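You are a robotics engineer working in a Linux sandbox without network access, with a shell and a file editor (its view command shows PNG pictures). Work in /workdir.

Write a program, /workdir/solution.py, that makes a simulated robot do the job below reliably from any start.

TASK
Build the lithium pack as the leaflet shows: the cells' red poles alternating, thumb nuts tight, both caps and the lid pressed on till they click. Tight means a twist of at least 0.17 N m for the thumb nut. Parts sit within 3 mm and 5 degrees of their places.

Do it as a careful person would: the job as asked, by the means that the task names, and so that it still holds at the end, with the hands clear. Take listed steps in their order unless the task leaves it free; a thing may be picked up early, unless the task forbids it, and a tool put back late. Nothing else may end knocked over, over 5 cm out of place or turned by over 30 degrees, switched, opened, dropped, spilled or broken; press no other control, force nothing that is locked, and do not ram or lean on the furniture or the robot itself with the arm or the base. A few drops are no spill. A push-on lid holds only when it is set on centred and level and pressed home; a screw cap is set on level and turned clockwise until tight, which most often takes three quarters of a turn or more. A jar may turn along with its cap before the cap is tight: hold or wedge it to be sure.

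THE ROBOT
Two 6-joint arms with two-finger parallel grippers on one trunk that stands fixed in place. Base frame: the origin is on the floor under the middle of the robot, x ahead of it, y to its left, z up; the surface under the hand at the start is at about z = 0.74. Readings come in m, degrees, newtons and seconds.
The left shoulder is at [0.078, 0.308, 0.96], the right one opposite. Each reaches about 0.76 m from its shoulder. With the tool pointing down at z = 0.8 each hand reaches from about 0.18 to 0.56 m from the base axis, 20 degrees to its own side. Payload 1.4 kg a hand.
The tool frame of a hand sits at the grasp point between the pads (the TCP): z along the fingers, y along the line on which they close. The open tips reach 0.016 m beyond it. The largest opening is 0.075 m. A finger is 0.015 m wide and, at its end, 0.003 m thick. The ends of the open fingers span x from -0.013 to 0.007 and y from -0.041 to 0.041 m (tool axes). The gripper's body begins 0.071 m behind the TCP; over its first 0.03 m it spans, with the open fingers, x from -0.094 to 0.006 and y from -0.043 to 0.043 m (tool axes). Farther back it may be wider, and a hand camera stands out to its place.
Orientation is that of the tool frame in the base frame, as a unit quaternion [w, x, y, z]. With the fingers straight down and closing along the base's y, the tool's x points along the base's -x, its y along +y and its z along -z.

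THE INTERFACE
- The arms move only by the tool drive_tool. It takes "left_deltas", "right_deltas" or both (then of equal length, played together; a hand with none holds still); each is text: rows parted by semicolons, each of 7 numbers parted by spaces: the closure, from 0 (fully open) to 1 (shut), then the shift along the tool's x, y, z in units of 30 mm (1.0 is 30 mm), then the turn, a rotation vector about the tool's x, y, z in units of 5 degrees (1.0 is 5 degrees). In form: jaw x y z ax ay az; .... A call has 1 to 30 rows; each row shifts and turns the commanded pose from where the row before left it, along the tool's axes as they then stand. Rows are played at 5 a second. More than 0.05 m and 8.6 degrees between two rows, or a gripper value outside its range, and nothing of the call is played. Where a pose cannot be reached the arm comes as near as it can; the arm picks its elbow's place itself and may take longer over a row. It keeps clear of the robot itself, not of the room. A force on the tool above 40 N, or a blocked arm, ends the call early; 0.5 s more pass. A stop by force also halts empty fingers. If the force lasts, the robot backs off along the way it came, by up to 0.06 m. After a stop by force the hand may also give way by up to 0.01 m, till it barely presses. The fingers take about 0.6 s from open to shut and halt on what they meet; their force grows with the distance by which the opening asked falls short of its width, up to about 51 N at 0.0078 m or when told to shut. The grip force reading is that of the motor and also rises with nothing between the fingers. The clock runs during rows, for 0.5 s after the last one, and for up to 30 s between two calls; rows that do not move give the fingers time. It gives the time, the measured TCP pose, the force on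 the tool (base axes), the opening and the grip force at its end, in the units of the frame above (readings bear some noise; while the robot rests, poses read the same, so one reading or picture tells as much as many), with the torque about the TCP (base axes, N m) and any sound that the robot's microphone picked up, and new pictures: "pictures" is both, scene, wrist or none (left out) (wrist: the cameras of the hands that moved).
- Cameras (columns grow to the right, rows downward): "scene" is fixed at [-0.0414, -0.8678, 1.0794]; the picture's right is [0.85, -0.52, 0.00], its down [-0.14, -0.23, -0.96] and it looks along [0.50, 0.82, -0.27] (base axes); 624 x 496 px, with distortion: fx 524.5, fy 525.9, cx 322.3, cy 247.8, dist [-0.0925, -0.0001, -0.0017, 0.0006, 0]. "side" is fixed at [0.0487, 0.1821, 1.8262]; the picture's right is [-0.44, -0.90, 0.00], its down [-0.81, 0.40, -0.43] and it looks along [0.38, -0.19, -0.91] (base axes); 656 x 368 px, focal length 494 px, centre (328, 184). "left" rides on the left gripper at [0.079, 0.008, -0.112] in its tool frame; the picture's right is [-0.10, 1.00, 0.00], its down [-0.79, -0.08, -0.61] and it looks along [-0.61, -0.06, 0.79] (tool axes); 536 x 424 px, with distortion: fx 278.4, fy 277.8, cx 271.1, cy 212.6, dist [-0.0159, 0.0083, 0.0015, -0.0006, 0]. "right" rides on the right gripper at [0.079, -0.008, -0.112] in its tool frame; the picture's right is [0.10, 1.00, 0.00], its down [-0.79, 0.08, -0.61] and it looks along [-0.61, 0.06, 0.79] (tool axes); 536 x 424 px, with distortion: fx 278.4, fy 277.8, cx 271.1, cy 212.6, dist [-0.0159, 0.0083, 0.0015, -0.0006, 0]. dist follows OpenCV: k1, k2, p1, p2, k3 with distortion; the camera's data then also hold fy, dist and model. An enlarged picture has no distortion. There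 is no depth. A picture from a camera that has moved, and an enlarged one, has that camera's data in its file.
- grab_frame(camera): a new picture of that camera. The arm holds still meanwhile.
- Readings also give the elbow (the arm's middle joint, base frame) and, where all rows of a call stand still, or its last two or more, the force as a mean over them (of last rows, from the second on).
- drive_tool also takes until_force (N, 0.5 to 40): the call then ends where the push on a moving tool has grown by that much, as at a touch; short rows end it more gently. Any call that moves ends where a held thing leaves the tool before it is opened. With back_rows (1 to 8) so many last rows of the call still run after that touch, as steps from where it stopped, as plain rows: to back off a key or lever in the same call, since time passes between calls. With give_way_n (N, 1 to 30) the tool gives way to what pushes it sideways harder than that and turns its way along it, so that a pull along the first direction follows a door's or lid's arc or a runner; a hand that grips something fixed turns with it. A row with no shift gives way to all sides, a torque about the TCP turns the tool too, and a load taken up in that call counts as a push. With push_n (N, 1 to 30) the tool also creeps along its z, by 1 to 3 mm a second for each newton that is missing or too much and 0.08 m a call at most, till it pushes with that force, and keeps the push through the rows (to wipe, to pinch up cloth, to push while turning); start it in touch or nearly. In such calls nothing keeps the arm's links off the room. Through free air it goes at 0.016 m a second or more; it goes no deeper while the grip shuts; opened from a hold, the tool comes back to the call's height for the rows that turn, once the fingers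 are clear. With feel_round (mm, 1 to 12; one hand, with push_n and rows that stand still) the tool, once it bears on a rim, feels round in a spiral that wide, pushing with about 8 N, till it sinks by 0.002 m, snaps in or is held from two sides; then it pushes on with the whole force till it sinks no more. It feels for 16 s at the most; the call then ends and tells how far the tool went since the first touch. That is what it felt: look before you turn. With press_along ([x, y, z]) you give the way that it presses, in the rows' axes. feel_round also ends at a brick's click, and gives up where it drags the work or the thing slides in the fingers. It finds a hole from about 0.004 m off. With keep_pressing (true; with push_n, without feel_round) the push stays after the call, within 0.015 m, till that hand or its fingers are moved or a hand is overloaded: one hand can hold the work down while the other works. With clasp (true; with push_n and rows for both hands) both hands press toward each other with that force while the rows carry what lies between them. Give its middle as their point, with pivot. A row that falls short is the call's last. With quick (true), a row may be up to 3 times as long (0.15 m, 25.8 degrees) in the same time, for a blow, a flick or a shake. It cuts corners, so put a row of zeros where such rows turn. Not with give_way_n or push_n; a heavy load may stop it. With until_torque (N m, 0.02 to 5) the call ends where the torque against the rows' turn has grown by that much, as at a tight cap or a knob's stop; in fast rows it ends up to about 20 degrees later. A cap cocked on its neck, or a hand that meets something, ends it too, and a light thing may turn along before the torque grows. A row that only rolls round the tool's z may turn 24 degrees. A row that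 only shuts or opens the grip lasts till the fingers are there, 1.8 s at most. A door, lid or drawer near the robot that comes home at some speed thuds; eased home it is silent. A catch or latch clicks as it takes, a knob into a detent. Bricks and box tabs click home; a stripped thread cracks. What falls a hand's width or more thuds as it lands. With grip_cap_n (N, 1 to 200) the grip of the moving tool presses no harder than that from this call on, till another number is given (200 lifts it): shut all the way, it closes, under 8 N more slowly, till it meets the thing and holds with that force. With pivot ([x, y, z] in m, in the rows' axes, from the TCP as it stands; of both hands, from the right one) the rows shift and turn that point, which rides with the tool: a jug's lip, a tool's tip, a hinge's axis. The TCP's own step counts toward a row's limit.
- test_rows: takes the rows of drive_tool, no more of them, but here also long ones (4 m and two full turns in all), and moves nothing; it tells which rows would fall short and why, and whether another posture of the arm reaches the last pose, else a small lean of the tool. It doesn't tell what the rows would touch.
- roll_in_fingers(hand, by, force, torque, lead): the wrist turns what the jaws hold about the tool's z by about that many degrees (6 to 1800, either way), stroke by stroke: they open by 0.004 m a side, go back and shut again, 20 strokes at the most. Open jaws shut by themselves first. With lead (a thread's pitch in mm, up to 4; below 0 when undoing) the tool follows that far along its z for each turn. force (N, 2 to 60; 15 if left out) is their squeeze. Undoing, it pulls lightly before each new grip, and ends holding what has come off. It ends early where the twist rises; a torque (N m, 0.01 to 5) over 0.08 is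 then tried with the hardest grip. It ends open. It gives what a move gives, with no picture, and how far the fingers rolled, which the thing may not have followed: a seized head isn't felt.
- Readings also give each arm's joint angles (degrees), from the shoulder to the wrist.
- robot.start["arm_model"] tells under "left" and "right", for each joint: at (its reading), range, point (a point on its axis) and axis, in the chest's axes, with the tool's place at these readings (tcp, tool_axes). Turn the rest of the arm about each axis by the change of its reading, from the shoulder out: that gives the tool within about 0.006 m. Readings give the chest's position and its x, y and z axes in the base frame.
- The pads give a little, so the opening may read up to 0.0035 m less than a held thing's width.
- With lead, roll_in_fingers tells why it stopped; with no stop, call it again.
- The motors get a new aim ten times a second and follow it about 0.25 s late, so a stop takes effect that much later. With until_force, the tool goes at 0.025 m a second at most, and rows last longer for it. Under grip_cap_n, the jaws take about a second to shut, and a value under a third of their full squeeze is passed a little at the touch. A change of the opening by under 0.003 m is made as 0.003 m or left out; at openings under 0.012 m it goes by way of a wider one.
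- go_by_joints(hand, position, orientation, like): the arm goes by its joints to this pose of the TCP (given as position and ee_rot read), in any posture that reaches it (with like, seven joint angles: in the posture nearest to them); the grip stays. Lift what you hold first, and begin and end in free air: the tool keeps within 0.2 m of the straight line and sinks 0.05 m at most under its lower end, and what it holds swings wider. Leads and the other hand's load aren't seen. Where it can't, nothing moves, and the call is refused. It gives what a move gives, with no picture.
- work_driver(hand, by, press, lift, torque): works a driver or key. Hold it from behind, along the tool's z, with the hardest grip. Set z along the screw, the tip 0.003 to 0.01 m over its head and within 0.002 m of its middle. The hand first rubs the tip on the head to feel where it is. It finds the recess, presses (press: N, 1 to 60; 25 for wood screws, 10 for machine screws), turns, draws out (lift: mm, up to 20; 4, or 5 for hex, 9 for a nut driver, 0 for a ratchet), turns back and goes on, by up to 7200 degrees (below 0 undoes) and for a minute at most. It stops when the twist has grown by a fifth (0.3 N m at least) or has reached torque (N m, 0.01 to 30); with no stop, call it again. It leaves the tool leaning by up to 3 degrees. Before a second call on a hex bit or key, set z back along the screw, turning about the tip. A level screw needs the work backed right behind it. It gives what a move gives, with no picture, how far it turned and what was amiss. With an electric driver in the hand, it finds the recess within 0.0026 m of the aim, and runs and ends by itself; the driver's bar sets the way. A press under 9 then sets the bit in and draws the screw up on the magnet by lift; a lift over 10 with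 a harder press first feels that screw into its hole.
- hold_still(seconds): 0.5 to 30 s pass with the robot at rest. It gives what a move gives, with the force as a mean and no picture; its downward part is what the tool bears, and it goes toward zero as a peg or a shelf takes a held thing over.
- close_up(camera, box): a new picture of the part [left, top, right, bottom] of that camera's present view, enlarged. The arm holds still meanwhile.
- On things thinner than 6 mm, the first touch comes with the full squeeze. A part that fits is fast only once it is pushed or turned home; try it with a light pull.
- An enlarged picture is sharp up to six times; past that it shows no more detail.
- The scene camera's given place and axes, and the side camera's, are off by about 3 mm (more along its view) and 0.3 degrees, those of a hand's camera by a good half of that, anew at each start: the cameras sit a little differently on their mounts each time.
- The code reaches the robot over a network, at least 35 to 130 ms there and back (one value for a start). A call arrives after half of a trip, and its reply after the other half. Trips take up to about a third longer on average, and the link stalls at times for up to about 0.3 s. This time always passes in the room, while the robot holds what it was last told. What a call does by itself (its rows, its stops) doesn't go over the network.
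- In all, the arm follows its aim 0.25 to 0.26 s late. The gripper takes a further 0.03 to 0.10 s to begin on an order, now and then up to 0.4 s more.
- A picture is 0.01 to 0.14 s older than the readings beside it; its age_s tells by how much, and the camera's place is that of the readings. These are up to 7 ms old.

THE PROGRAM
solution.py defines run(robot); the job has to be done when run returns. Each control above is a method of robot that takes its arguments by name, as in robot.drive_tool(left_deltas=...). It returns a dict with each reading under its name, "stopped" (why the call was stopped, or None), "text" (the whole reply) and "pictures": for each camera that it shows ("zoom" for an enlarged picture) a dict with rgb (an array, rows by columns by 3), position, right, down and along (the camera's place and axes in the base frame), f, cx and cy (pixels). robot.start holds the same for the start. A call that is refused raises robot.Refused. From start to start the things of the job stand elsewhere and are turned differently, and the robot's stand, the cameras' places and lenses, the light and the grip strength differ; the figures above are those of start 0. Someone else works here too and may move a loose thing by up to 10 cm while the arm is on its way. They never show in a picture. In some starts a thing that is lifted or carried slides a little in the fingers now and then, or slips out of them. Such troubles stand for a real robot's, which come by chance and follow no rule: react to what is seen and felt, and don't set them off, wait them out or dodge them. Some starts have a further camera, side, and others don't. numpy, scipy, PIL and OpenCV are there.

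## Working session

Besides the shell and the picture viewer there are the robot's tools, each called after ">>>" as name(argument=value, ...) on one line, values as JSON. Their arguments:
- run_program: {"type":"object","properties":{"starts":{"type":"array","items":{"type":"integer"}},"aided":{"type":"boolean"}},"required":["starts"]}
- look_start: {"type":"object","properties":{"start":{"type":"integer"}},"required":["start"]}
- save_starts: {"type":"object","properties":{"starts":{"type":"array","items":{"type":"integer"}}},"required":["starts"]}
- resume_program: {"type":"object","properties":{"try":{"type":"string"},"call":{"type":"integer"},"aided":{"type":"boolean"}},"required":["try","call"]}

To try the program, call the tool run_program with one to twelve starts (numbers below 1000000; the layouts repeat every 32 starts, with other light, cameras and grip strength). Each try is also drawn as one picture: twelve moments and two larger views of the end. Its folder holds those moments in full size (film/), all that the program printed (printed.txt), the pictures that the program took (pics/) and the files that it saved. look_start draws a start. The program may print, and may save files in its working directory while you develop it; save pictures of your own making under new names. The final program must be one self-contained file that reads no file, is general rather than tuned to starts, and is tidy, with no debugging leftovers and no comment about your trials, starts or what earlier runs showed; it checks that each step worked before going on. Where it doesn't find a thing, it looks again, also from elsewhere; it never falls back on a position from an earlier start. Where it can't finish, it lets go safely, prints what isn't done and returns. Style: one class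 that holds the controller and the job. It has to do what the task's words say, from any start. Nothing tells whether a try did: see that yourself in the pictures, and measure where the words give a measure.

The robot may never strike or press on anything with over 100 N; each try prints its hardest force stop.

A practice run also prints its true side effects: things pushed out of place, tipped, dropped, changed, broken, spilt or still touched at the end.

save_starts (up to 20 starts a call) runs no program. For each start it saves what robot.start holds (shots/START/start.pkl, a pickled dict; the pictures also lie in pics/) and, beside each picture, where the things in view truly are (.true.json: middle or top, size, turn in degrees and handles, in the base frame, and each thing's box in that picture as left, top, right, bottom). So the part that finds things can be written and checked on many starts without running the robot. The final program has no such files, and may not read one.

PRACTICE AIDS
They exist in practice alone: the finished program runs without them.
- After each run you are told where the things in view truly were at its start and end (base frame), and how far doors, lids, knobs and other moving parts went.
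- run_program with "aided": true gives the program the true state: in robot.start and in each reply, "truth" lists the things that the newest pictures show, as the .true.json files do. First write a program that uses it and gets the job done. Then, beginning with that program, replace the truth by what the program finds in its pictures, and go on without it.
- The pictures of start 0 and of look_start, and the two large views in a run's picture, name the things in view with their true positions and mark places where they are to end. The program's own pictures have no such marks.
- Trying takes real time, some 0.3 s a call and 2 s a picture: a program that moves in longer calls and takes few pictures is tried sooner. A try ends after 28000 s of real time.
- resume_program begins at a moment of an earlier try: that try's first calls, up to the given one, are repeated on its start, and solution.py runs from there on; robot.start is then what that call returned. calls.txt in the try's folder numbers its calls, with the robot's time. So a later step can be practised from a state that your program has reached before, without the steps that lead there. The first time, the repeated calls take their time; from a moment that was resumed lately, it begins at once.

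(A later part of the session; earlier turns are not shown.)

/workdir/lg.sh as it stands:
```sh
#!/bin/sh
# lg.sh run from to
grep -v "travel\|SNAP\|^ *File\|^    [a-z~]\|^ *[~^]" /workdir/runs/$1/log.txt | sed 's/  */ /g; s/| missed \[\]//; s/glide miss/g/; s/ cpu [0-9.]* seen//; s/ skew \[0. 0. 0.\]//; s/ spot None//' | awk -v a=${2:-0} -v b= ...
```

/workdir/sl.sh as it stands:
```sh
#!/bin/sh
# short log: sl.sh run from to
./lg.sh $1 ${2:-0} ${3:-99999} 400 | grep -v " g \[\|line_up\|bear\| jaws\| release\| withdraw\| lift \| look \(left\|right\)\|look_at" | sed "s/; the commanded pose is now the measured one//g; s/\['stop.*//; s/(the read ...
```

>>> run_program(starts=[160,161,162,163,164,165,166,167,168,169,170,171])

```text
start 160: the program ran to its end; ended at 1518 s after 993 calls; force stops 0; side effects: none; picture: runs/042_start160/film.png
truly, at the start (base frame, m): cell case middle [0.519, -0.096, 0.774], turned -17.0 degrees; lithium cell middle [0.314, 0.438, 0.798], turned 137.0 degrees; lithium cell middle [0.318, 0.1, 0.798], turned 85.0 degrees; lithium cell middle [0.332, 0.303, 0.798], turned 111.0 degrees; lithium cell middle [0.652, 0.307, 0.798], turned -144.0 degrees; air spacer middle [0.462, 0.273, 0.779], turned -89.0 degrees; air spacer middle [0.464, 0.218, 0.779], turned -89.0 degrees; air spacer middle [0.465, 0.163, 0.779], turned -89.0 degrees; bus bar middle [0.314, -0.076, 0.747], turned -120.0 degrees; bus bar middle [0.366, -0.344, 0.747], turned -146.0 degrees; bus bar middle [0.457, -0.28, 0.747], turned 169.0 degrees; thumb nut middle [0.483, 0.092, 0.752], turned 167.0 degrees; thumb nut middle [0.467, -0.342, 0.752], turned 57.0 degrees; thumb nut middle [0.293, -0.362, 0.752], turned 134.0 degrees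; thumb nut middle [0.375, 0.0, 0.752], turned 110.0 degrees; thumb nut middle [0.288, -0.212, 0.752], turned -7.0 degrees
truly, at the end (base frame, m): cell case middle [0.342, -0.049, 0.774], turned -84.0 degrees; lithium cell middle [0.345, -0.073, 0.803], turned -84.0 degrees; lithium cell middle [0.34, -0.025, 0.803], turned 96.0 degrees; lithium cell middle [0.335, 0.024, 0.803], turned -84.0 degrees; lithium cell middle [0.35, -0.123, 0.803], turned 96.0 degrees; air spacer middle [0.337, 0.0, 0.776], turned -84.0 degrees; air spacer middle [0.348, -0.099, 0.776], turned 96.0 degrees; air spacer middle [0.342, -0.049, 0.776], turned -84.0 degrees; bus bar middle [0.317, -0.051, 0.857], turned 95.0 degrees; bus bar middle [0.362, 0.003, 0.857], turned -84.0 degrees; bus bar middle [0.372, -0.095, 0.857], turned -83.0 degrees; thumb nut middle [0.359, 0.028, 0.864], turned 0.0 degrees; thumb nut middle [0.37, -0.072, 0.864], turned -124.0 degrees; thumb nut middle [0.364, -0.022, 0.864], turned -94.0 degrees; thumb nut middle [0.32, -0.077, 0.864], turned -134.0 degrees; thumb nut middle [0.375, -0.121, 0.864], turned -34.0 degrees

start 161: the program ran to its end; ended at 1885 s after 1183 calls; force stops 0; side effects: none; picture: runs/042_start161/film.png
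truly, at the start (base frame, m): cell case middle [0.284, 0.125, 0.774], turned 180.0 degrees; lithium cell middle [0.244, -0.002, 0.798], turned -102.0 degrees; lithium cell middle [0.223, 0.246, 0.798], turned 171.0 degrees; lithium cell middle [0.285, 0.439, 0.798], turned 52.0 degrees; lithium cell middle [0.461, 0.12, 0.798], turned -127.0 degrees; air spacer middle [0.491, 0.404, 0.779], turned -111.0 degrees; air spacer middle [0.471, 0.353, 0.779], turned -111.0 degrees; air spacer middle [0.452, 0.301, 0.779], turned -111.0 degrees; bus bar middle [0.286, -0.232, 0.747], turned 93.0 degrees; bus bar middle [0.214, -0.128, 0.747], turned 112.0 degrees; bus bar middle [0.225, -0.386, 0.747], turned 169.0 degrees; thumb nut middle [0.527, -0.006, 0.752], turned -96.0 degrees; thumb nut middle [0.52, -0.209, 0.752], turned 101.0 degrees; thumb nut middle [0.281, -0.308, 0.752], turned 80.0 degrees; thumb nut middle [0.386, 0.026, 0.752], turned -173.0 degrees; thumb nut middle [0.455, -0.103, 0.752], turned 110.0 degrees
truly, at the end (base frame, m): cell case middle [0.284, 0.125, 0.774], turned 180.0 degrees; lithium cell middle [0.359, 0.124, 0.803], turned 179.0 degrees; lithium cell middle [0.259, 0.125, 0.803], turned 180.0 degrees; lithium cell middle [0.309, 0.124, 0.803], turned 0.0 degrees; lithium cell middle [0.209, 0.125, 0.803], turned -1.0 degrees; air spacer middle [0.234, 0.125, 0.776], turned 179.0 degrees; air spacer middle [0.283, 0.125, 0.776], turned 180.0 degrees; air spacer middle [0.333, 0.124, 0.776], turned 179.0 degrees; bus bar middle [0.233, 0.1, 0.857], turned 0.0 degrees; bus bar middle [0.284, 0.149, 0.857], turned -1.0 degrees; bus bar middle [0.335, 0.098, 0.857], turned -180.0 degrees; thumb nut middle [0.259, 0.15, 0.864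], turned 122.0 degrees; thumb nut middle [0.209, 0.101, 0.864], turned 101.0 degrees; thumb nut middle [0.309, 0.15, 0.864], turned -57.0 degrees; thumb nut middle [0.359, 0.099, 0.864], turned 153.0 degrees; thumb nut middle [0.309, 0.1, 0.864], turned 148.0 degrees

start 162: the program ran to its end; ended at 789 s after 452 calls; force stops 0; side effects: none; picture: runs/042_start162/film.png
truly, at the start (base frame, m): cell case middle [0.459, 0.047, 0.774], turned -89.0 degrees; lithium cell middle [0.326, 0.456, 0.798], turned -109.0 degrees; lithium cell middle [0.406, 0.311, 0.798], turned -118.0 degrees; lithium cell middle [0.32, 0.29, 0.798], turned -168.0 degrees; lithium cell middle [0.304, 0.156, 0.798], turned -16.0 degrees; air spacer middle [0.542, 0.364, 0.779], turned -100.0 degrees; air spacer middle [0.533, 0.31, 0.779], turned -100.0 degrees; air spacer middle [0.523, 0.255, 0.779], turned -100.0 degrees; bus bar middle [0.405, -0.21, 0.747], turned 25.0 degrees; bus bar middle [0.307, -0.228, 0.747], turned 3.0 degrees; bus bar middle [0.297, -0.401, 0.747], turned 33.0 degrees; thumb nut middle [0.607, 0.076, 0.752], turned 154.0 degrees; thumb nut middle [0.417, -0.276, 0.752], turned -150.0 degrees; thumb nut middle [0.557, 0.13, 0.752], turned -137.0 degrees; thumb nut middle [0.441, -0.117, 0.752], turned -164.0 degrees; thumb nut middle [0.373, -0.098, 0.752], turned 178.0 degrees
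truly, at the end (base frame, m): cell case middle [0.341, 0.047, 0.774], turned -88.0 degrees; lithium cell middle [0.339, 0.121, 0.803], turned -88.0 degrees; lithium cell middle [0.52, 0.318, 0.778], turned 178.0 degrees; lithium cell middle [0.342, 0.023, 0.803], turned -88.0 degrees; lithium cell middle [0.341, 0.071, 0.803], turned 91.0 degrees; air spacer middle [0.339, 0.097, 0.776], turned -88.0 degrees; air spacer middle [0.341, 0.047, 0.776], turned -88.0 degrees; air spacer middle [0.342, -0.003, 0.776], turned -88.0 degrees; bus bar middle [0.405, -0.21, 0.747], turned 25.0 degrees; bus bar middle [0.307, -0.228, 0.747], turned 3.0 degrees; bus bar middle [0.297, -0.401, 0.747], turned 33.0 degrees; thumb nut middle [0.607, 0.076, 0.752], turned 154.0 degrees; thumb nut middle [0.417, -0.276, 0.752], turned -150.0 degrees; thumb nut middle [0.557, 0.13, 0.752], turned -137.0 degrees; thumb nut middle [0.441, -0.117, 0.752], turned -164.0 degrees; thumb nut middle [0.373, -0.098, 0.752], turned 178.0 degrees
Stopped, as a part is missing or out of reach. Not done: cell at (75, 0), bar at (-50, 25), bar at (0, -25), bar at (50, 25), nut at (-75, 25), nut at (-25, 25), nut at (-25, -25), nut at (25, -25), nut at (25, 25), nut at (75, 25), red cap at (-75, -25), black cap at (75, -25), lid at (0, 0)

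start 163: the program ran to its end; ended at 1623 s after 1082 calls; force stops 0; side effects: none; picture: runs/042_start163/film.png
truly, at the start (base frame, m): cell case middle [0.521, 0.017, 0.774], turned -100.0 degrees; lithium cell middle [0.542, 0.179, 0.798], turned -66.0 degrees; lithium cell middle [0.36, 0.255, 0.798], turned 103.0 degrees; lithium cell middle [0.543, 0.476, 0.798], turned -39.0 degrees; lithium cell middle [0.372, 0.405, 0.798], turned -162.0 degrees; air spacer middle [0.529, 0.38, 0.779], turned -85.0 degrees; air spacer middle [0.533, 0.326, 0.779], turned -85.0 degrees; air spacer middle [0.538, 0.271, 0.779], turned -85.0 degrees; bus bar middle [0.343, -0.092, 0.747], turned -27.0 degrees; bus bar middle [0.419, -0.515, 0.747], turned -129.0 degrees; bus bar middle [0.293, -0.396, 0.747], turned -170.0 degrees; thumb nut middle [0.419, 0.167, 0.752], turned 12.0 degrees; thumb nut middle [0.486, -0.165, 0.752], turned -9.0 degrees; thumb nut middle [0.439, -0.19, 0.752], turned 100.0 degrees; thumb nut middle [0.291, -0.267, 0.752], turned -121.0 degrees; thumb nut middle [0.639, -0.217, 0.752], turned 49.0 degrees
truly, at the end (base frame, m): cell case middle [0.341, 0.015, 0.774], turned -101.0 degrees; lithium cell middle [0.336, -0.009, 0.803], turned -102.0 degrees; lithium cell middle [0.345, 0.039, 0.803], turned 79.0 degrees; lithium cell middle [0.326, -0.058, 0.803], turned 79.0 degrees; lithium cell middle [0.354, 0.088, 0.803], turned -101.0 degrees; air spacer middle [0.35, 0.064, 0.776], turned -101.0 degrees; air spacer middle [0.331, -0.034, 0.776], turned -101.0 degrees; air spacer middle [0.341, 0.015, 0.776], turned -101.0 degrees; bus bar middle [0.355, -0.038, 0.857], turned -102.0 degrees;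 bus bar middle [0.373, 0.059, 0.857], turned -100.0 degrees; bus bar middle [0.317, 0.019, 0.857], turned -101.0 degrees; thumb nut middle [0.379, 0.084, 0.864], turned -112.0 degrees; thumb nut middle [0.37, 0.035, 0.864], turned 171.0 degrees; thumb nut middle [0.311, -0.005, 0.864], turned -144.0 degrees; thumb nut middle [0.321, 0.045, 0.864], turned 29.0 degrees; thumb nut middle [0.36, -0.014, 0.864], turned -39.0 degrees

start 164: the program ran to its end; ended at 1450 s after 905 calls; force stops 0; side effects: none; picture: runs/042_start164/film.png
truly, at the start (base frame, m): cell case middle [0.34, 0.124, 0.774], turned 70.0 degrees; lithium cell middle [0.456, 0.495, 0.798], turned -79.0 degrees; lithium cell middle [0.308, 0.318, 0.798], turned 81.0 degrees; lithium cell middle [0.206, 0.313, 0.798], turned 18.0 degrees; lithium cell middle [0.233, 0.504, 0.798], turned -110.0 degrees; air spacer middle [0.508, 0.41, 0.779], turned -91.0 degrees; air spacer middle [0.507, 0.355, 0.779], turned -91.0 degrees; air spacer middle [0.506, 0.3, 0.779], turned -91.0 degrees; bus bar middle [0.342, -0.136, 0.747], turned 106.0 degrees; bus bar middle [0.274, -0.342, 0.747], turned 121.0 degrees; bus bar middle [0.206, -0.175, 0.747], turned 94.0 degrees; thumb nut middle [0.237, -0.11, 0.752], turned 97.0 degrees; thumb nut middle [0.292, -0.201, 0.752], turned 111.0 degrees; thumb nut middle [0.362, -0.039, 0.752], turned -112.0 degrees; thumb nut middle [0.269, -0.043, 0.752], turned -66.0 degrees; thumb nut middle [0.183, -0.047, 0.752], turned -47.0 degrees
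truly, at the end (base frame, m): cell case middle [0.34, 0.124, 0.774], turned 70.0 degrees; lithium cell middle [0.332, 0.1, 0.803], turned -109.0 degrees; lithium cell middle [0.315, 0.054, 0.803], turned 70.0 degrees; lithium cell middle [0.365, 0.194, 0.803], turned -110.0 degrees; lithium cell middle [0.348, 0.147, 0.803], turned 71.0 degrees; air spacer middle [0.339, 0.124, 0.776], turned -110.0 degrees; air spacer middle [0.323, 0.077, 0.776], turned -110.0 degrees; air spacer middle [0.356, 0.171, 0.776], turned -110.0 degrees; bus bar middle [0.3, 0.086, 0.857], turned 71.0 degrees; bus bar middle [0.333, 0.179, 0.857], turned 71.0 degrees; bus bar middle [0.363, 0.116, 0.857], turned -110.0 degrees; thumb nut middle [0.291, 0.062, 0.864], turned 37.0 degrees; thumb nut middle [0.325, 0.156, 0.864], turned 113.0 degrees; thumb nut middle [0.355, 0.092, 0.864], turned 130.0 degrees; thumb nut middle [0.308, 0.109, 0.864], turned -107.0 degrees; thumb nut middle [0.342, 0.203, 0.864], turned -13.0 degrees

start 165: the program ran to its end; ended at 1699 s after 1063 calls; force stops 0; side effects: none; picture: runs/042_start165/film.png
truly, at the start (base frame, m): cell case middle [0.55, -0.065, 0.774], turned 81.0 degrees; lithium cell middle [0.368, 0.01, 0.798], turned -133.0 degrees; lithium cell middle [0.376, 0.119, 0.798], turned 175.0 degrees; lithium cell middle [0.553, 0.365, 0.798], turned 60.0 degrees; lithium cell middle [0.483, 0.255, 0.798], turned 30.0 degrees; air spacer middle [0.698, 0.24, 0.779], turned -106.0 degrees; air spacer middle [0.684, 0.187, 0.779], turned -106.0 degrees; air spacer middle [0.669, 0.134, 0.779], turned -106.0 degrees; bus bar middle [0.357, -0.219, 0.747], turned -133.0 degrees; bus bar middle [0.352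, -0.107, 0.747], turned 140.0 degrees; bus bar middle [0.362, -0.519, 0.747], turned 42.0 degrees; thumb nut middle [0.485, -0.379, 0.752], turned 116.0 degrees; thumb nut middle [0.438, -0.068, 0.752], turned -70.0 degrees; thumb nut middle [0.407, -0.311, 0.752], turned 123.0 degrees; thumb nut middle [0.622, -0.207, 0.752], turned 54.0 degrees; thumb nut middle [0.338, -0.341, 0.752], turned -139.0 degrees
truly, at the end (base frame, m): cell case middle [0.376, -0.053, 0.774], turned 87.0 degrees; lithium cell middle [0.379, 0.022, 0.803], turned -93.0 degrees; lithium cell middle [0.372, -0.128, 0.803], turned 87.0 degrees; lithium cell middle [0.377, -0.028, 0.803], turned 87.0 degrees; lithium cell middle [0.375, -0.078, 0.803], turned -93.0 degrees; air spacer middle [0.375, -0.053, 0.776], turned -93.0 degrees; air spacer middle [0.378, -0.003, 0.776], turned 87.0 degrees; air spacer middle [0.373, -0.103, 0.776], turned -93.0 degrees; bus bar middle [0.352, -0.002, 0.857], turned -93.0 degrees; bus bar middle [0.4, -0.053, 0.857], turned 87.0 degrees; bus bar middle [0.348, -0.101, 0.857], turned 87.0 degrees; thumb nut middle [0.349, -0.077, 0.864], turned -107.0 degrees; thumb nut middle [0.352, -0.027, 0.864], turned 74.0 degrees; thumb nut middle [0.347, -0.127, 0.864], turned -104.0 degrees; thumb nut middle [0.354, 0.023, 0.864], turned -151.0 degrees; thumb nut middle [0.399, -0.079, 0.864], turned -4.0 degrees

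start 166: the program ran to its end; ended at 1715 s after 1085 calls; force stops 0; side effects: none; picture: runs/042_start166/film.png
truly, at the start (base frame, m): cell case middle [0.389, 0.156, 0.774], turned 178.0 degrees; lithium cell middle [0.529, 0.549, 0.798], turned -70.0 degrees; lithium cell middle [0.359, 0.263, 0.798], turned -75.0 degrees; lithium cell middle [0.424, 0.556, 0.798], turned -70.0 degrees; lithium cell middle [0.379, 0.393, 0.798], turned 105.0 degrees; air spacer middle [0.598, 0.387, 0.779], turned -111.0 degrees; air spacer middle [0.579, 0.335, 0.779], turned -111.0 degrees; air spacer middle [0.56, 0.284, 0.779], turned -111.0 degrees; bus bar middle [0.651, -0.027, 0.747], turned -100.0 degrees; bus bar middle [0.438, 0.013, 0.747], turned -112.0 degrees; bus bar middle [0.338, -0.321, 0.747], turned 93.0 degrees; thumb nut middle [0.542, 0.077, 0.752], turned 153.0 degrees; thumb nut middle [0.572, -0.298, 0.752], turned 121.0 degrees; thumb nut middle [0.533, -0.005, 0.752], turned -163.0 degrees; thumb nut middle [0.329, -0.004, 0.752], turned -15.0 degrees; thumb nut middle [0.353, -0.244, 0.752], turned -6.0 degrees
truly, at the end (base frame, m): cell case middle [0.389, 0.156, 0.774], turned 178.0 degrees; lithium cell middle [0.315, 0.158, 0.803], turned -2.0 degrees; lithium cell middle [0.365, 0.157, 0.803], turned 178.0 degrees; lithium cell middle [0.413, 0.155, 0.803], turned -2.0 degrees; lithium cell middle [0.464, 0.154, 0.803], turned 178.0 degrees; air spacer middle [0.339, 0.157, 0.776], turned 178.0 degrees; air spacer middle [0.389, 0.156, 0.776], turned 178.0 degrees; air spacer middle [0.439, 0.154, 0.776], turned 178.0 degrees; bus bar middle [0.338, 0.133, 0.857], turned -1.0 degrees; bus bar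 middle [0.438, 0.129, 0.857], turned 178.0 degrees; bus bar middle [0.39, 0.181, 0.857], turned 177.0 degrees; thumb nut middle [0.415, 0.18, 0.864], turned -109.0 degrees; thumb nut middle [0.313, 0.133, 0.864], turned 96.0 degrees; thumb nut middle [0.365, 0.182, 0.864], turned 42.0 degrees; thumb nut middle [0.413, 0.13, 0.864], turned -49.0 degrees; thumb nut middle [0.363, 0.132, 0.864], turned 6.0 degrees

start 167: the program ran to its end; ended at 1479 s after 959 calls; force stops 0; side effects: none; picture: runs/042_start167/film.png
truly, at the start (base frame, m): cell case middle [0.513, -0.045, 0.774], turned -8.0 degrees; lithium cell middle [0.327, 0.13, 0.798], turned 40.0 degrees; lithium cell middle [0.463, 0.106, 0.798], turned -127.0 degrees; lithium cell middle [0.382, 0.237, 0.798], turned -113.0 degrees; lithium cell middle [0.408, 0.492, 0.798], turned -135.0 degrees; air spacer middle [0.517, 0.317, 0.779], turned -79.0 degrees; air spacer middle [0.527, 0.263, 0.779], turned -79.0 degrees; air spacer middle [0.537, 0.209, 0.779], turned -79.0 degrees; bus bar middle [0.314, -0.213, 0.747], turned 89.0 degrees; bus bar middle [0.596, -0.191, 0.747], turned -104.0 degrees; bus bar middle [0.301, -0.318, 0.747], turned -103.0 degrees; thumb nut middle [0.393, -0.375, 0.752], turned -161.0 degrees; thumb nut middle [0.304, 0.012, 0.752], turned 11.0 degrees; thumb nut middle [0.377, -0.087, 0.752], turned -97.0 degrees; thumb nut middle [0.361, -0.304, 0.752], turned 121.0 degrees; thumb nut middle [0.373, -0.449, 0.752], turned -79.0 degrees
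truly, at the end (base frame, m): cell case middle [0.337, -0.044, 0.774], turned 82.0 degrees; lithium cell middle [0.326, -0.118, 0.803], turned 82.0 degrees; lithium cell middle [0.333, -0.068, 0.803], turned -98.0 degrees; lithium cell middle [0.348, 0.031, 0.803], turned -99.0 degrees; lithium cell middle [0.34, -0.02, 0.803], turned 82.0 degrees; air spacer middle [0.329, -0.093, 0.776], turned -98.0 degrees; air spacer middle [0.337, -0.044, 0.776], turned -98.0 degrees; air spacer middle [0.344, 0.006, 0.776], turned -98.0 degrees; bus bar middle [0.305, -0.089, 0.857], turned 82.0 degrees; bus bar middle [0.32, 0.009, 0.857], turned -98.0 degrees; bus bar middle [0.361, -0.048, 0.857], turned -99.0 degrees; thumb nut middle [0.358, -0.072, 0.864], turned 2.0 degrees; thumb nut middle [0.315, -0.015, 0.864], turned -48.0 degrees; thumb nut middle [0.301, -0.114, 0.864], turned -98.0 degrees; thumb nut middle [0.365, -0.022, 0.864], turned 116.0 degrees; thumb nut middle [0.308, -0.065, 0.864], turned 55.0 degrees

start 168: the program ran to its end; ended at 1650 s after 1064 calls; force stops 0; side effects: none; picture: runs/042_start168/film.png
truly, at the start (base frame, m): cell case middle [0.548, -0.013, 0.774], turned -94.0 degrees; lithium cell middle [0.359, -0.016, 0.798], turned -138.0 degrees; lithium cell middle [0.478, 0.143, 0.798], turned 82.0 degrees; lithium cell middle [0.65, 0.11, 0.798], turned 177.0 degrees; lithium cell middle [0.449, 0.28, 0.798], turned -13.0 degrees; air spacer middle [0.611, 0.33, 0.779], turned -60.0 degrees; air spacer middle [0.638, 0.282, 0.779], turned -60.0 degrees; air spacer middle [0.665, 0.234, 0.779], turned -60.0 degrees; bus bar middle [0.438, -0.058, 0.747], turned -108.0 degrees; bus bar middle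 [0.405, -0.32, 0.747], turned 13.0 degrees; bus bar middle [0.49, -0.317, 0.747], turned -94.0 degrees; thumb nut middle [0.45, 0.027, 0.752], turned -140.0 degrees; thumb nut middle [0.41, -0.427, 0.752], turned -103.0 degrees; thumb nut middle [0.347, -0.408, 0.752], turned 150.0 degrees; thumb nut middle [0.688, -0.085, 0.752], turned -50.0 degrees; thumb nut middle [0.352, -0.188, 0.752], turned 92.0 degrees
truly, at the end (base frame, m): cell case middle [0.375, -0.041, 0.774], turned -93.0 degrees; lithium cell middle [0.374, -0.066, 0.803], turned -93.0 degrees; lithium cell middle [0.377, -0.016, 0.803], turned 87.0 degrees; lithium cell middle [0.372, -0.116, 0.803], turned 87.0 degrees; lithium cell middle [0.38, 0.033, 0.803], turned -93.0 degrees; air spacer middle [0.377, 0.009, 0.776], turned -93.0 degrees; air spacer middle [0.375, -0.041, 0.776], turned -93.0 degrees; air spacer middle [0.372, -0.091, 0.776], turned -93.0 degrees; bus bar middle [0.351, -0.039, 0.857], turned -93.0 degrees; bus bar middle [0.397, -0.092, 0.857], turned -93.0 degrees; bus bar middle [0.402, 0.008, 0.857], turned -93.0 degrees; thumb nut middle [0.404, 0.033, 0.864], turned -124.0 degrees; thumb nut middle [0.402, -0.017, 0.864], turned 49.0 degrees; thumb nut middle [0.352, -0.015, 0.864], turned -83.0 degrees; thumb nut middle [0.396, -0.117, 0.864], turned 145.0 degrees; thumb nut middle [0.349, -0.065, 0.864], turned -160.0 degrees

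start 169: the program ran to its end; ended at 1898 s after 1154 calls; force stops 0; side effects: none; picture: runs/042_start169/film.png
truly, at the start (base frame, m): cell case middle [0.399, 0.124, 0.774], turned -81.0 degrees; lithium cell middle [0.363, 0.319, 0.798], turned 130.0 degrees; lithium cell middle [0.252, -0.026, 0.798], turned 174.0 degrees; lithium cell middle [0.346, 0.455, 0.798], turned 101.0 degrees; lithium cell middle [0.543, 0.214, 0.798], turned 49.0 degrees; air spacer middle [0.482, 0.438, 0.779], turned -63.0 degrees; air spacer middle [0.507, 0.389, 0.779], turned -63.0 degrees; air spacer middle [0.531, 0.34, 0.779], turned -63.0 degrees; bus bar middle [0.555, -0.021, 0.747], turned 93.0 degrees; bus bar middle [0.278, -0.457, 0.747], turned -2.0 degrees; bus bar middle [0.497, -0.445, 0.747], turned 170.0 degrees; thumb nut middle [0.455, -0.107, 0.752], turned 15.0 degrees; thumb nut middle [0.56, 0.095, 0.752], turned -85.0 degrees; thumb nut middle [0.354, -0.149, 0.752], turned -102.0 degrees; thumb nut middle [0.3, -0.127, 0.752], turned -1.0 degrees; thumb nut middle [0.39, -0.34, 0.752], turned 2.0 degrees
truly, at the end (base frame, m): cell case middle [0.295, 0.02, 0.774], turned -81.0 degrees; lithium cell middle [0.283, 0.094, 0.803], turned -81.0 degrees; lithium cell middle [0.291, 0.045, 0.803], turned 99.0 degrees; lithium cell middle [0.299, -0.005, 0.803], turned -81.0 degrees; lithium cell middle [0.306, -0.055, 0.803], turned 99.0 degrees; air spacer middle [0.287, 0.069, 0.776], turned -81.0 degrees; air spacer middle [0.303, -0.03, 0.776], turned -81.0 degrees; air spacer middle [0.295, 0.02, 0.776], turned -81.0 degrees; bus bar middle [0.328, -0.025, 0.857], turned 98.0 degrees; bus bar middle [0.312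, 0.074, 0.857], turned 99.0 degrees; bus bar middle [0.271, 0.016, 0.857], turned -80.0 degrees; thumb nut middle [0.274, -0.009, 0.864], turned 80.0 degrees; thumb nut middle [0.323, -0.001, 0.864], turned 18.0 degrees; thumb nut middle [0.266, 0.041, 0.864], turned 38.0 degrees; thumb nut middle [0.308, 0.098, 0.864], turned 45.0 degrees; thumb nut middle [0.316, 0.048, 0.864], turned 162.0 degrees

start 170: the program ran to its end; ended at 1465 s after 919 calls; force stops 0; side effects: none; picture: runs/042_start170/film.png
truly, at the start (base frame, m): cell case middle [0.39, -0.025, 0.774], turned -93.0 degrees; lithium cell middle [0.294, 0.143, 0.798], turned 141.0 degrees; lithium cell middle [0.219, 0.249, 0.798], turned 29.0 degrees; lithium cell middle [0.357, 0.402, 0.798], turned -86.0 degrees; lithium cell middle [0.245, 0.399, 0.798], turned 131.0 degrees; air spacer middle [0.426, 0.254, 0.779], turned -70.0 degrees; air spacer middle [0.445, 0.202, 0.779], turned -70.0 degrees; air spacer middle [0.464, 0.151, 0.779], turned -70.0 degrees; bus bar middle [0.328, -0.313, 0.747], turned -120.0 degrees; bus bar middle [0.294, -0.39, 0.747], turned 18.0 degrees; bus bar middle [0.211, -0.189, 0.747], turned -156.0 degrees; thumb nut middle [0.488, -0.035, 0.752], turned 95.0 degrees; thumb nut middle [0.272, -0.059, 0.752], turned 49.0 degrees; thumb nut middle [0.243, 0.0, 0.752], turned -105.0 degrees; thumb nut middle [0.215, -0.127, 0.752], turned 165.0 degrees; thumb nut middle [0.216, -0.465, 0.752], turned -109.0 degrees
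truly, at the end (base frame, m): cell case middle [0.352, -0.027, 0.774], turned -93.0 degrees; lithium cell middle [0.351, -0.051, 0.803], turned -93.0 degrees; lithium cell middle [0.352, -0.002, 0.803], turned 87.0 degrees; lithium cell middle [0.356, 0.049, 0.803], turned -93.0 degrees; lithium cell middle [0.348, -0.1, 0.803], turned 87.0 degrees; air spacer middle [0.351, -0.027, 0.776], turned -93.0 degrees; air spacer middle [0.349, -0.076, 0.776], turned -93.0 degrees; air spacer middle [0.354, 0.023, 0.776], turned -93.0 degrees; bus bar middle [0.326, -0.025, 0.857], turned -92.0 degrees; bus bar middle [0.379, 0.021, 0.857], turned 86.0 degrees; bus bar middle [0.374, -0.076, 0.857], turned -93.0 degrees; thumb nut middle [0.325, -0.05, 0.864], turned -141.0 degrees; thumb nut middle [0.184, 0.123, 0.751], turned 38.0 degrees; thumb nut middle [0.38, 0.047, 0.864], turned -126.0 degrees; thumb nut middle [0.375, -0.053, 0.864], turned -141.0 degrees; thumb nut middle [0.328, 0.0, 0.864], turned -58.0 degrees
Stopped, as a part is missing or out of reach. Not done: nut at (75, 25), red cap at (-75, -25), black cap at (75, -25), lid at (0, 0)

start 171: the program ran to its end; ended at 1349 s after 590 calls; force stops 0; side effects: none; picture: runs/042_start171/film.png
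truly, at the start (base frame, m): cell case middle [0.404, -0.115, 0.774], turned -116.0 degrees; lithium cell middle [0.198, 0.176, 0.798], turned 159.0 degrees; lithium cell middle [0.295, 0.229, 0.798], turned -17.0 degrees; lithium cell middle [0.399, 0.351, 0.798], turned -59.0 degrees; lithium cell middle [0.258, 0.072, 0.798], turned 135.0 degrees; air spacer middle [0.442, 0.258, 0.779], turned -101.0 degrees; air spacer middle [0.432, 0.204, 0.779], turned -101.0 degrees; air spacer middle [0.422, 0.15, 0.779], turned -101.0 degrees; bus bar middle [0.31, -0.413, 0.747], turned -177.0 degrees; bus bar middle [0.355, -0.562, 0.747], turned 67.0 degrees; bus bar middle [0.24, -0.546, 0.747], turned 105.0 degrees; thumb nut middle [0.348, 0.06, 0.752], turned -61.0 degrees; thumb nut middle [0.293, -0.617, 0.752], turned 25.0 degrees; thumb nut middle [0.398, -0.276, 0.752], turned 64.0 degrees; thumb nut middle [0.207, -0.192, 0.752], turned -143.0 degrees; thumb nut middle [0.228, -0.261, 0.752], turned -84.0 degrees
truly, at the end (base frame, m): cell case middle [0.289, -0.068, 0.774], turned -124.0 degrees; lithium cell middle [0.183, 0.183, 0.798], turned 179.0 degrees; lithium cell middle [0.303, -0.047, 0.803], turned 56.0 degrees; lithium cell middle [0.276, -0.089, 0.803], turned -123.0 degrees; lithium cell middle [0.331, -0.005, 0.803], turned -124.0 degrees; air spacer middle [0.289, -0.068, 0.776], turned -124.0 degrees; air spacer middle [0.317, -0.026, 0.776], turned -124.0 degrees; air spacer middle [0.261, -0.11, 0.776], turned -124.0 degrees; bus bar middle [0.31, -0.413, 0.747], turned -177.0 degrees; bus bar middle [0.355, -0.562, 0.747], turned 67.0 degrees; bus bar middle [0.24, -0.546, 0.747], turned 105.0 degrees; thumb nut middle [0.348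, 0.06, 0.752], turned -61.0 degrees; thumb nut middle [0.293, -0.617, 0.752], turned 25.0 degrees; thumb nut middle [0.398, -0.276, 0.752], turned 64.0 degrees; thumb nut middle [0.524, -0.383, 0.752], turned 58.0 degrees; red terminal cap middle [0.35, -0.345, 0.751], turned 3.0 degrees
Stopped, as a part is missing or out of reach. Not done: cell at (75, 0), bar at (-50, 25), bar at (0, -25), bar at (50, 25), nut at (-75, 25), nut at (-25, 25), nut at (-25, -25), nut at (25, -25), nut at (25, 25), nut at (75, 25), red cap at (-75, -25), black cap at (75, -25), lid at (0, 0)
```

```bash
cd /workdir; python3 ev.py 042_start162 042_start170 042_start171 | cut -c1-220 | head -120
```

```text
== 042_start162
102 [fasten l spacer at (-50, 0) tNone] the spacer is not where it should be
102 [fasten l spacer at (-50, 0) tNone] INSPECT spacer at (-50, 0) [-0.5 -0.9 6.3 0. ] True False
106 [take l spacer 9 t0] the spacer is not where it should be
106 [take l spacer 9 t0] INSPECT spacer at (-50, 0) [-0.5 -1. 6.3 0. ] True False
121 [fasten l spacer at (-50, 0) tNone] INSPECT spacer at (-50, 0) [ 0.7 -2.6 3.4 0.4] True False +
168 [take l spacer 7 t10] slide [0.2, -0.1, 2.6, 0.1, -0.0, -0.1]
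195 [insert l cell 2 t0] stopped in row 8 (left hand): the held thing left the tool ['heard: thud']
195 [insert l cell 2 t0] stopped in row 8 (left hand): the held thing left the tool; the commanded pose is now the measured one
238 [insert l cell 3 t10] slide [1.1, 0.0, 4.8, 0.1, -1.8, 0.0]
282 [insert l cell 4 t0] stopped in row 5 (left hand): the held thing left the tool []
282 [insert l cell 4 t0] stopped in row 5 (left hand): the held thing left the tool; the commanded pose is now the measured one
291 [take l cell 4 t60] things have moved round the cell
== 042_start170
171 [insert l cell 3 t20] slide [1.5, -0.1, 5.1, 0.1, -2.4, 0.2]
196 [take l cell 2 t10] slide [-3.7, -0.9, 46.5, 3.9, 0.9, 18.4]
197 [insert l cell 2 t10] stopped in row 1 (left hand): the held thing left the tool []
197 [insert l cell 2 t10] stopped in row 1 (left hand): the held thing left the tool; the commanded pose is now the measured one
264 [insert r cell 5 t10] slide [-0.6, 0.0, 3.3, -0.0, -0.9, -0.2]
624 [take r nut 15 t0] things have moved round the nut
== 042_start171
188 [insert l cell 3 t10] slide [0.4, 0.0, 6.6, 0.0, -1.3, -0.2]
213 [take l cell 5 t10] stopped in row 6 (left hand): the held thing left the tool []
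213 [take l cell 5 t10] stopped in row 6 (left hand): the held thing left the tool; the commanded pose is now the measured one
238 [take l cell 5 t70] the fingers missed the cell +
260 [take l cell 5 t70] things have moved round the cell
273 [take l cell 5 t90] the fingers missed the cell
288 [take l cell 5 t70] the fingers missed the cell
405 [insert l cell 4 t10] stopped in row 6 (left hand): the held thing left the tool []
405 [insert l cell 4 t10] stopped in row 6 (left hand): the held thing left the tool; the commanded pose is now the measured one
434 [take l cell 4 t-45] things have moved round the cell
```

```bash
cd /workdir; python3 top.py 042_start162:452 042_start170:919 042_start171:590; ./sl.sh 042_start171 0 99999 200 | head -150
```

```text
 0 0.0 survey
 28 47.9 search case 0+rack 1+cell 2+cell 3+cell 4+cell 5+lid 6+spacer 7+spacer 8+spacer 9+bar 10+bar 11+bar 12+nut 13+nut 14+nut 15+nut 16+nut 17+nut 18+red cap 19+black cap 20
 34 70.3 bring_case
 34 70.3 slide_case [right case 0 tilt 0 g0 cost 0.0 spot [0.284, -0.07]]
 34 70.3 take [right case 0 tilt 0 g0 cost 0.0 spot [0.284, -0.07]]
 55 100.1 bring_case
 55 100.1 make_room
 55 100.1 fill spacer at (-50, 0)
 55 100.1 take [left spacer 8 tilt 0 g1 cost 0.0]
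 66 122.1 insert [left spacer 8 tilt 0 g1 cost 0.0] spacer at (-50, 0)
 81 138.5 LANDED spacer [ 0.4 1. 54.6] tilt 0.3 in
 82 140.3 LANDED spacer [-0.5 1.2 0.7] tilt 0.2 in
 82 140.3 fasten left spacer at (-50, 0)
 87 144.9 INSPECT spacer at (-50, 0) [0.1 0.6 0.8 0.2] True True
 87 144.9 fill spacer at (0, 0)
 87 144.9 take [left spacer 9 tilt 0 g1 cost 0.0]
 99 158.4 insert [left spacer 9 tilt 0 g1 cost 0.0] spacer at (0, 0)
 110 173.1 LANDED spacer [ 0.4 1.1 54.6] tilt 0.2 in
 111 174.9 LANDED spacer [-0.4 1.1 3. ] tilt 0.5 in
 111 174.9 fasten left spacer at (0, 0)
 116 179.5 INSPECT spacer at (0, 0) [ 0.1 -0.2 0.1 0.2] True True
 116 179.5 fill spacer at (50, 0)
 116 179.5 take [left spacer 7 tilt 10 g2 cost 0.2]
 126 190.8 insert [left spacer 7 tilt 10 g2 cost 0.2] spacer at (50, 0)
 132 200.5 LANDED spacer [ 0.3 -0.5 48.7] tilt 0.1 in
 133 202.3 LANDED spacer [-0. 0.1 -0.4] tilt 0.1 in
 133 202.3 fasten left spacer at (50, 0)
 138 207.1 INSPECT spacer at (50, 0) [ 0.3 -0.3 0.3 0.2] True True
 138 207.1 fill cell at (-75, 0)
 138 207.1 take [right cell 2 tilt 0 g34 cost 0.0]
 150 228.4 insert [right cell 2 tilt 0 g34 cost 0.0] cell at (-75, 0)
 164 246.5 LANDED cell [ 0.7 0. 54.1] tilt 0.1 in
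 165 248.3 LANDED cell [ 0.6 -0.2 1.8] tilt 0.0 in
 165 248.3 fasten right cell at (-75, 0)
 170 253.7 INSPECT cell at (-75, 0) [-0. -0.3 0.3 0.1] True True
 170 253.7 fill cell at (25, 0)
 170 253.7 take [left cell 3 tilt 10 g2 cost 0.3]
 186 277.1 insert [left cell 3 tilt 10 g2 cost 0.3] cell at (25, 0)
 193 290.2 LANDED cell [-0.3 -0.6 50.6] tilt 0.2 in
 194 292.0 LANDED cell [-0.9 0.3 -0.1] tilt 0.3 in
 194 292.0 fasten left cell at (25, 0)
 199 297.7 INSPECT cell at (25, 0) [ 0.1 0.5 -0.1 0.1] True True
 199 297.7 fill cell at (-25, 0)
 199 297.7 take [left cell 5 tilt 10 g35 cost 2.5]
 213 314.6 ! drive_tool {} stopped in row 6 (left hand): the held thing left the tool []
 213 314.6 TROUBLE stopped in row 6 (left hand): the held thing left the tool
 213 314.6 recover
 213 314.6 empty left
 214 315.7 forget cell 5
 214 315.7 search cell 5
 214 315.7 anchor left
 219 323.0 forget cell 5
 219 323.0 fill cell at (-25, 0)
 219 323.0 bring_case
 219 323.0 dislodge cell at (-25, 0)
 219 323.0 forget cell 4
 219 323.0 forget cell 5
 219 323.0 search cell 2+cell 3+cell 4+cell 5
 225 347.0 forget cell 4
 226 347.0 forget cell 5
 226 347.0 fill cell at (-25, 0)
 226 347.0 stand_up [left cell 5 tilt 70 g77 cost 11.8 spot [0.242, 0.221]]
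 226 347.0 take [left cell 5 tilt 70 g77 cost 11.8 spot [0.242, 0.221]]
 238 370.6 forget cell 5
 238 370.6 TROUBLE the fingers missed the cell
 238 370.6 recover
 238 370.6 search cell 5
 242 374.4 forget cell 5
 242 374.4 fill cell at (-25, 0)
 242 374.4 stand_up [left cell 5 tilt 70 g77 cost 13.8 spot [0.243, 0.221]]
 242 374.4 take [left cell 5 tilt 70 g77 cost 13.8 spot [0.243, 0.221]]
 253 389.8 forget cell 5
 253 389.8 TROUBLE the fingers missed the cell
 253 389.8 recover
 253 389.8 search cell 5
 257 393.2 forget cell 5
 257 393.2 fill cell at (-25, 0)
 257 393.2 stand_up [left cell 5 tilt 70 g85 cost 15.8 spot [0.243, 0.221]]
 257 393.2 take [left cell 5 tilt 70 g85 cost 15.8 spot [0.243, 0.221]]
 260 398.6 TROUBLE things have moved round the cell
 260 398.6 recover
 260 398.6 search 
 260 398.6 fill cell at (-25, 0)
 260 398.6 stand_up [left cell 5 tilt 90 g76 cost 16.2 spot [0.329, 0.249]]
 260 398.6 take [left cell 5 tilt 90 g76 cost 16.2 spot [0.329, 0.249]]
 273 411.6 forget cell 5
 273 411.6 TROUBLE the fingers missed the cell
 273 411.6 recover
 273 411.6 search cell 5
 277 414.9 forget cell 5
 277 414.9 fill cell at (-25, 0)
 277 414.9 stand_up [left cell 5 tilt 70 g77 cost 17.8 spot [0.243, 0.221]]
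 277 414.9 take [left cell 5 tilt 70 g77 cost 17.8 spot [0.243, 0.221]]
 288 428.5 forget cell 5
 288 428.5 TROUBLE the fingers missed the cell
 288 428.5 recover
 288 428.5 search cell 5
 292 431.6 forget cell 5
 292 431.6 fill cell at (-25, 0)
 292 431.6 bring_case
 292 431.6 dislodge cell at (-25, 0)
 292 431.6 forget cell 4
 292 431.6 forget cell 5
 292 431.6 search cell 2+cell 3+cell 4+cell 5
 297 455.7 forget cell 4
 298 455.7 forget cell 5
 298 455.7 shove [left cell 4 cost 12.8]
 303 482.1 forget cell 4
 306 489.0 search cell 4
 313 499.4 forget cell 4
 313 499.4 fill cell at (-25, 0)
 313 499.4 bring_case
 313 499.4 dislodge cell at (-25, 0)
 313 499.4 forget cell 4
 313 499.4 forget cell 5
 313 499.4 search cell 2+cell 3+cell 4+cell 5
 318 524.4 forget cell 4
 319 524.4 forget cell 5
 319 524.4 shove [right cell 4 cost 3.2]
 324 542.4 forget cell 4
 327 550.7 search cell 4
 333 564.6 forget cell 4
 333 564.6 fill cell at (-25, 0)
 333 564.6 bring_case
 333 564.6 dislodge cell at (-25, 0)
 333 564.6 forget cell 4
 333 564.6 forget cell 5
 333 564.6 search cell 2+cell 3+cell 4+cell 5
 334 582.0 anchor right
 339 590.9 forget cell 4
 340 590.9 forget cell 5
 340 590.9 shove [left cell 4 cost 18.5]
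 345 614.5 forget cell 4
 348 620.8 search cell 4
 352 625.9 forget cell 4
 352 625.9 fill cell at (-25, 0)
 352 625.9 bring_case
 352 625.9 dislodge cell at (-25, 0)
 352 625.9 forget cell 4
 352 625.9 forget cell 5
 352 625.9 search cell 2+cell 3+cell 4+cell 5
 357 648.5 forget cell 4
 358 648.5 forget cell 5
 358 648.5 shove [left cell 4 cost 3.4]
 364 675.2 forget cell 4
 367 683.0 search cell 4
 371 686.1 forget cell 4
 371 686.1 fill cell at (-25, 0)
 371 686.1 stand_up [left cell 4 tilt 70 g85 cost 10.7 spot [0.326, 0.206]]
 371 686.1 take [left cell 4 tilt 70 g85 cost 10.7 spot [0.326, 0.206]]
```

View /workdir/tmp/a.png

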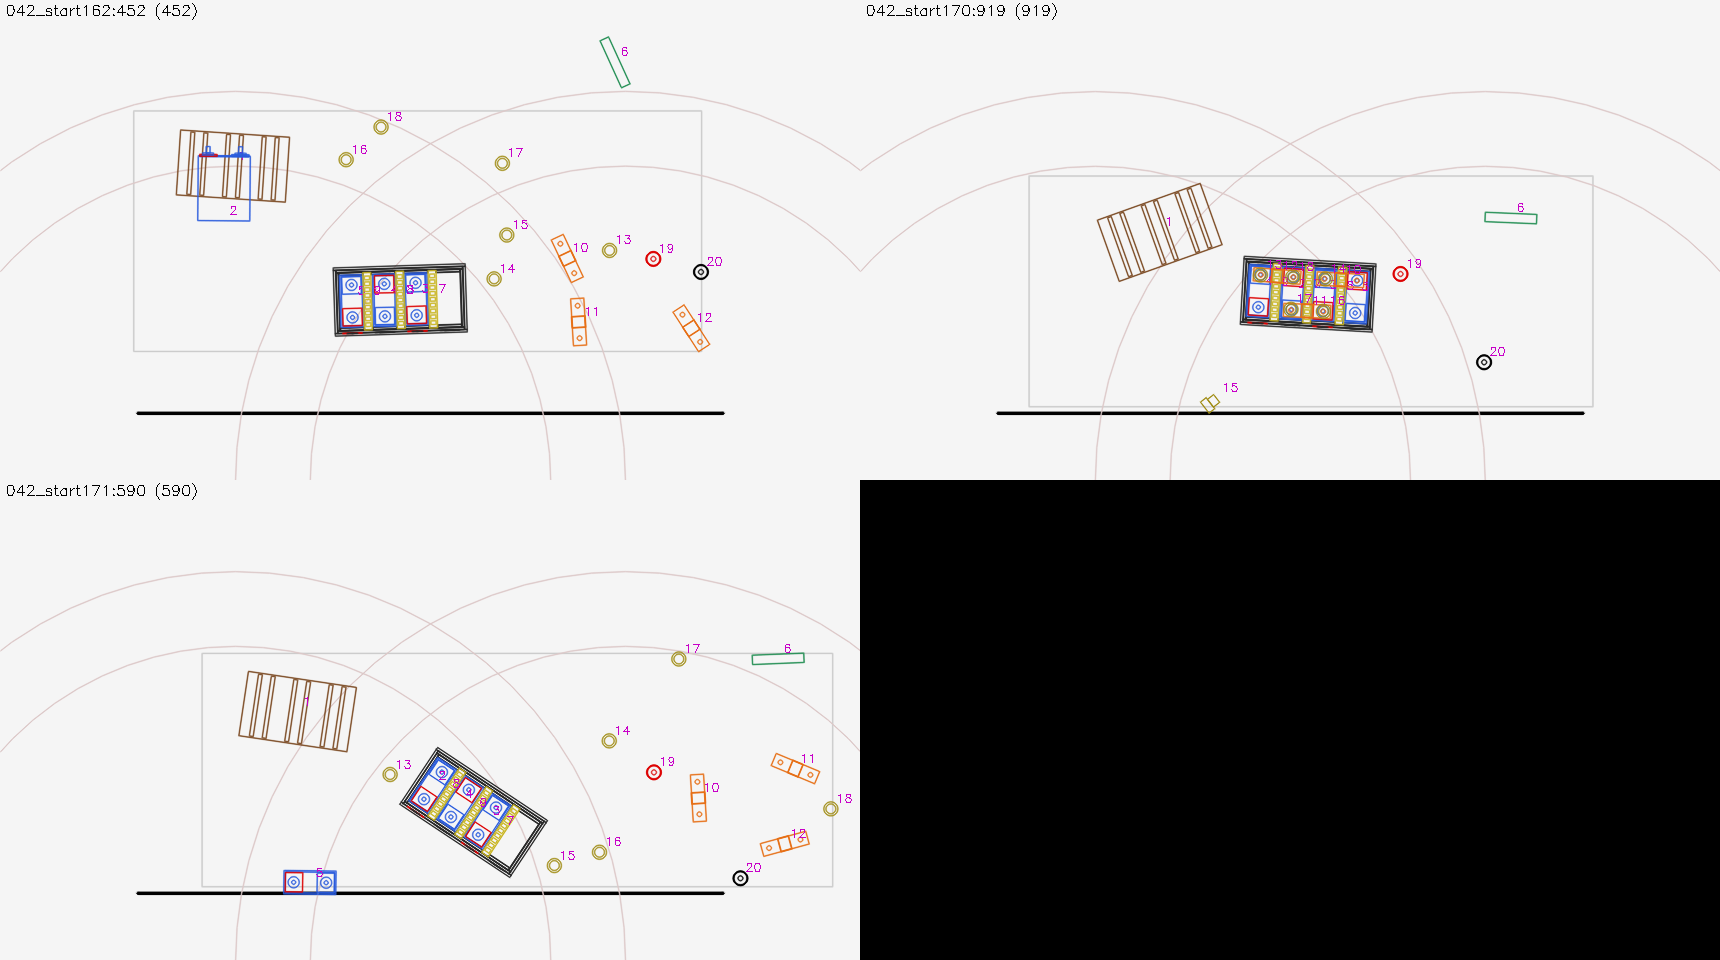

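```bash
cd /workdir; ./sl.sh 042_start171 372 99999 200 | grep -v "forget\|search\|bring_case\| fill" | head -70; python3 top.py 042_start171:199 042_start171:219 042_start171:292 042_start171:371 042_start171:420 042_start171:480
```

```text
 393 716.5 take [left cell 4 tilt 10 g35 cost 2.5]
 404 729.2 insert [left cell 4 tilt 10 g35 cost 2.5] cell at (-25, 0)
 405 731.8 ! drive_tool {} stopped in row 6 (left hand): the held thing left the tool []
 405 731.8 TROUBLE stopped in row 6 (left hand): the held thing left the tool
 405 731.8 recover
 405 731.8 empty left
 406 732.8 anchor left
 411 736.6 take [left cell 4 tilt 90 g82 cost 24.4 spot [0.319, 0.184]]
 422 751.3 set_down [left cell 4 tilt 90 g82 cost 24.4 spot [0.319, 0.184]] False
 430 761.7 take [left cell 4 tilt -45 g40 cost 14.4 spot [0.316, 0.189]]
 434 772.9 TROUBLE things have moved round the cell
 434 772.9 recover
 434 772.9 take [left cell 4 tilt 45 g42 cost 14.3 spot [0.285, 0.166]]
 448 792.8 set_down [left cell 4 tilt 45 g42 cost 14.3 spot [0.285, 0.166]] False
 457 809.4 take [right cell 4 tilt 20 g3 cost 4.3]
 472 833.9 insert [right cell 4 tilt 20 g3 cost 4.3] cell at (-25, 0)
 487 851.2 LANDED cell [-0.3 -0. 53.9] tilt 0.2 in
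 488 853.0 LANDED cell [-0.3 -0.1 2.1] tilt 0.3 in
 488 853.0 fasten right cell at (-25, 0)
 493 858.2 INSPECT cell at (-25, 0) [-0.2 0.1 0.6 0.2] True True
 493 858.2 dislodge cell at (75, 0)
 497 874.0 dislodge cell at (75, 0)
 501 895.8 dislodge cell at (75, 0)
 505 915.9 dislodge cell at (75, 0)
 509 935.6 dislodge cell at (75, 0)
 513 955.5 dislodge cell at (75, 0)
 517 975.4 dislodge cell at (75, 0)
 521 995.1 dislodge cell at (75, 0)
 525 1016.5 dislodge cell at (75, 0)
 529 1036.8 dislodge cell at (75, 0)
 533 1056.5 dislodge cell at (75, 0)
 537 1076.5 dislodge cell at (75, 0)
 541 1095.1 dislodge cell at (75, 0)
 545 1114.6 dislodge cell at (75, 0)
 549 1134.2 dislodge cell at (75, 0)
 553 1154.7 dislodge cell at (75, 0)
 557 1175.0 dislodge cell at (75, 0)
 561 1195.5 dislodge cell at (75, 0)
 565 1216.4 dislodge cell at (75, 0)
 569 1236.5 dislodge cell at (75, 0)
 573 1256.3 dislodge cell at (75, 0)
 577 1276.1 dislodge cell at (75, 0)
 581 1294.6 dislodge cell at (75, 0)
 585 1314.3 dislodge cell at (75, 0)
```

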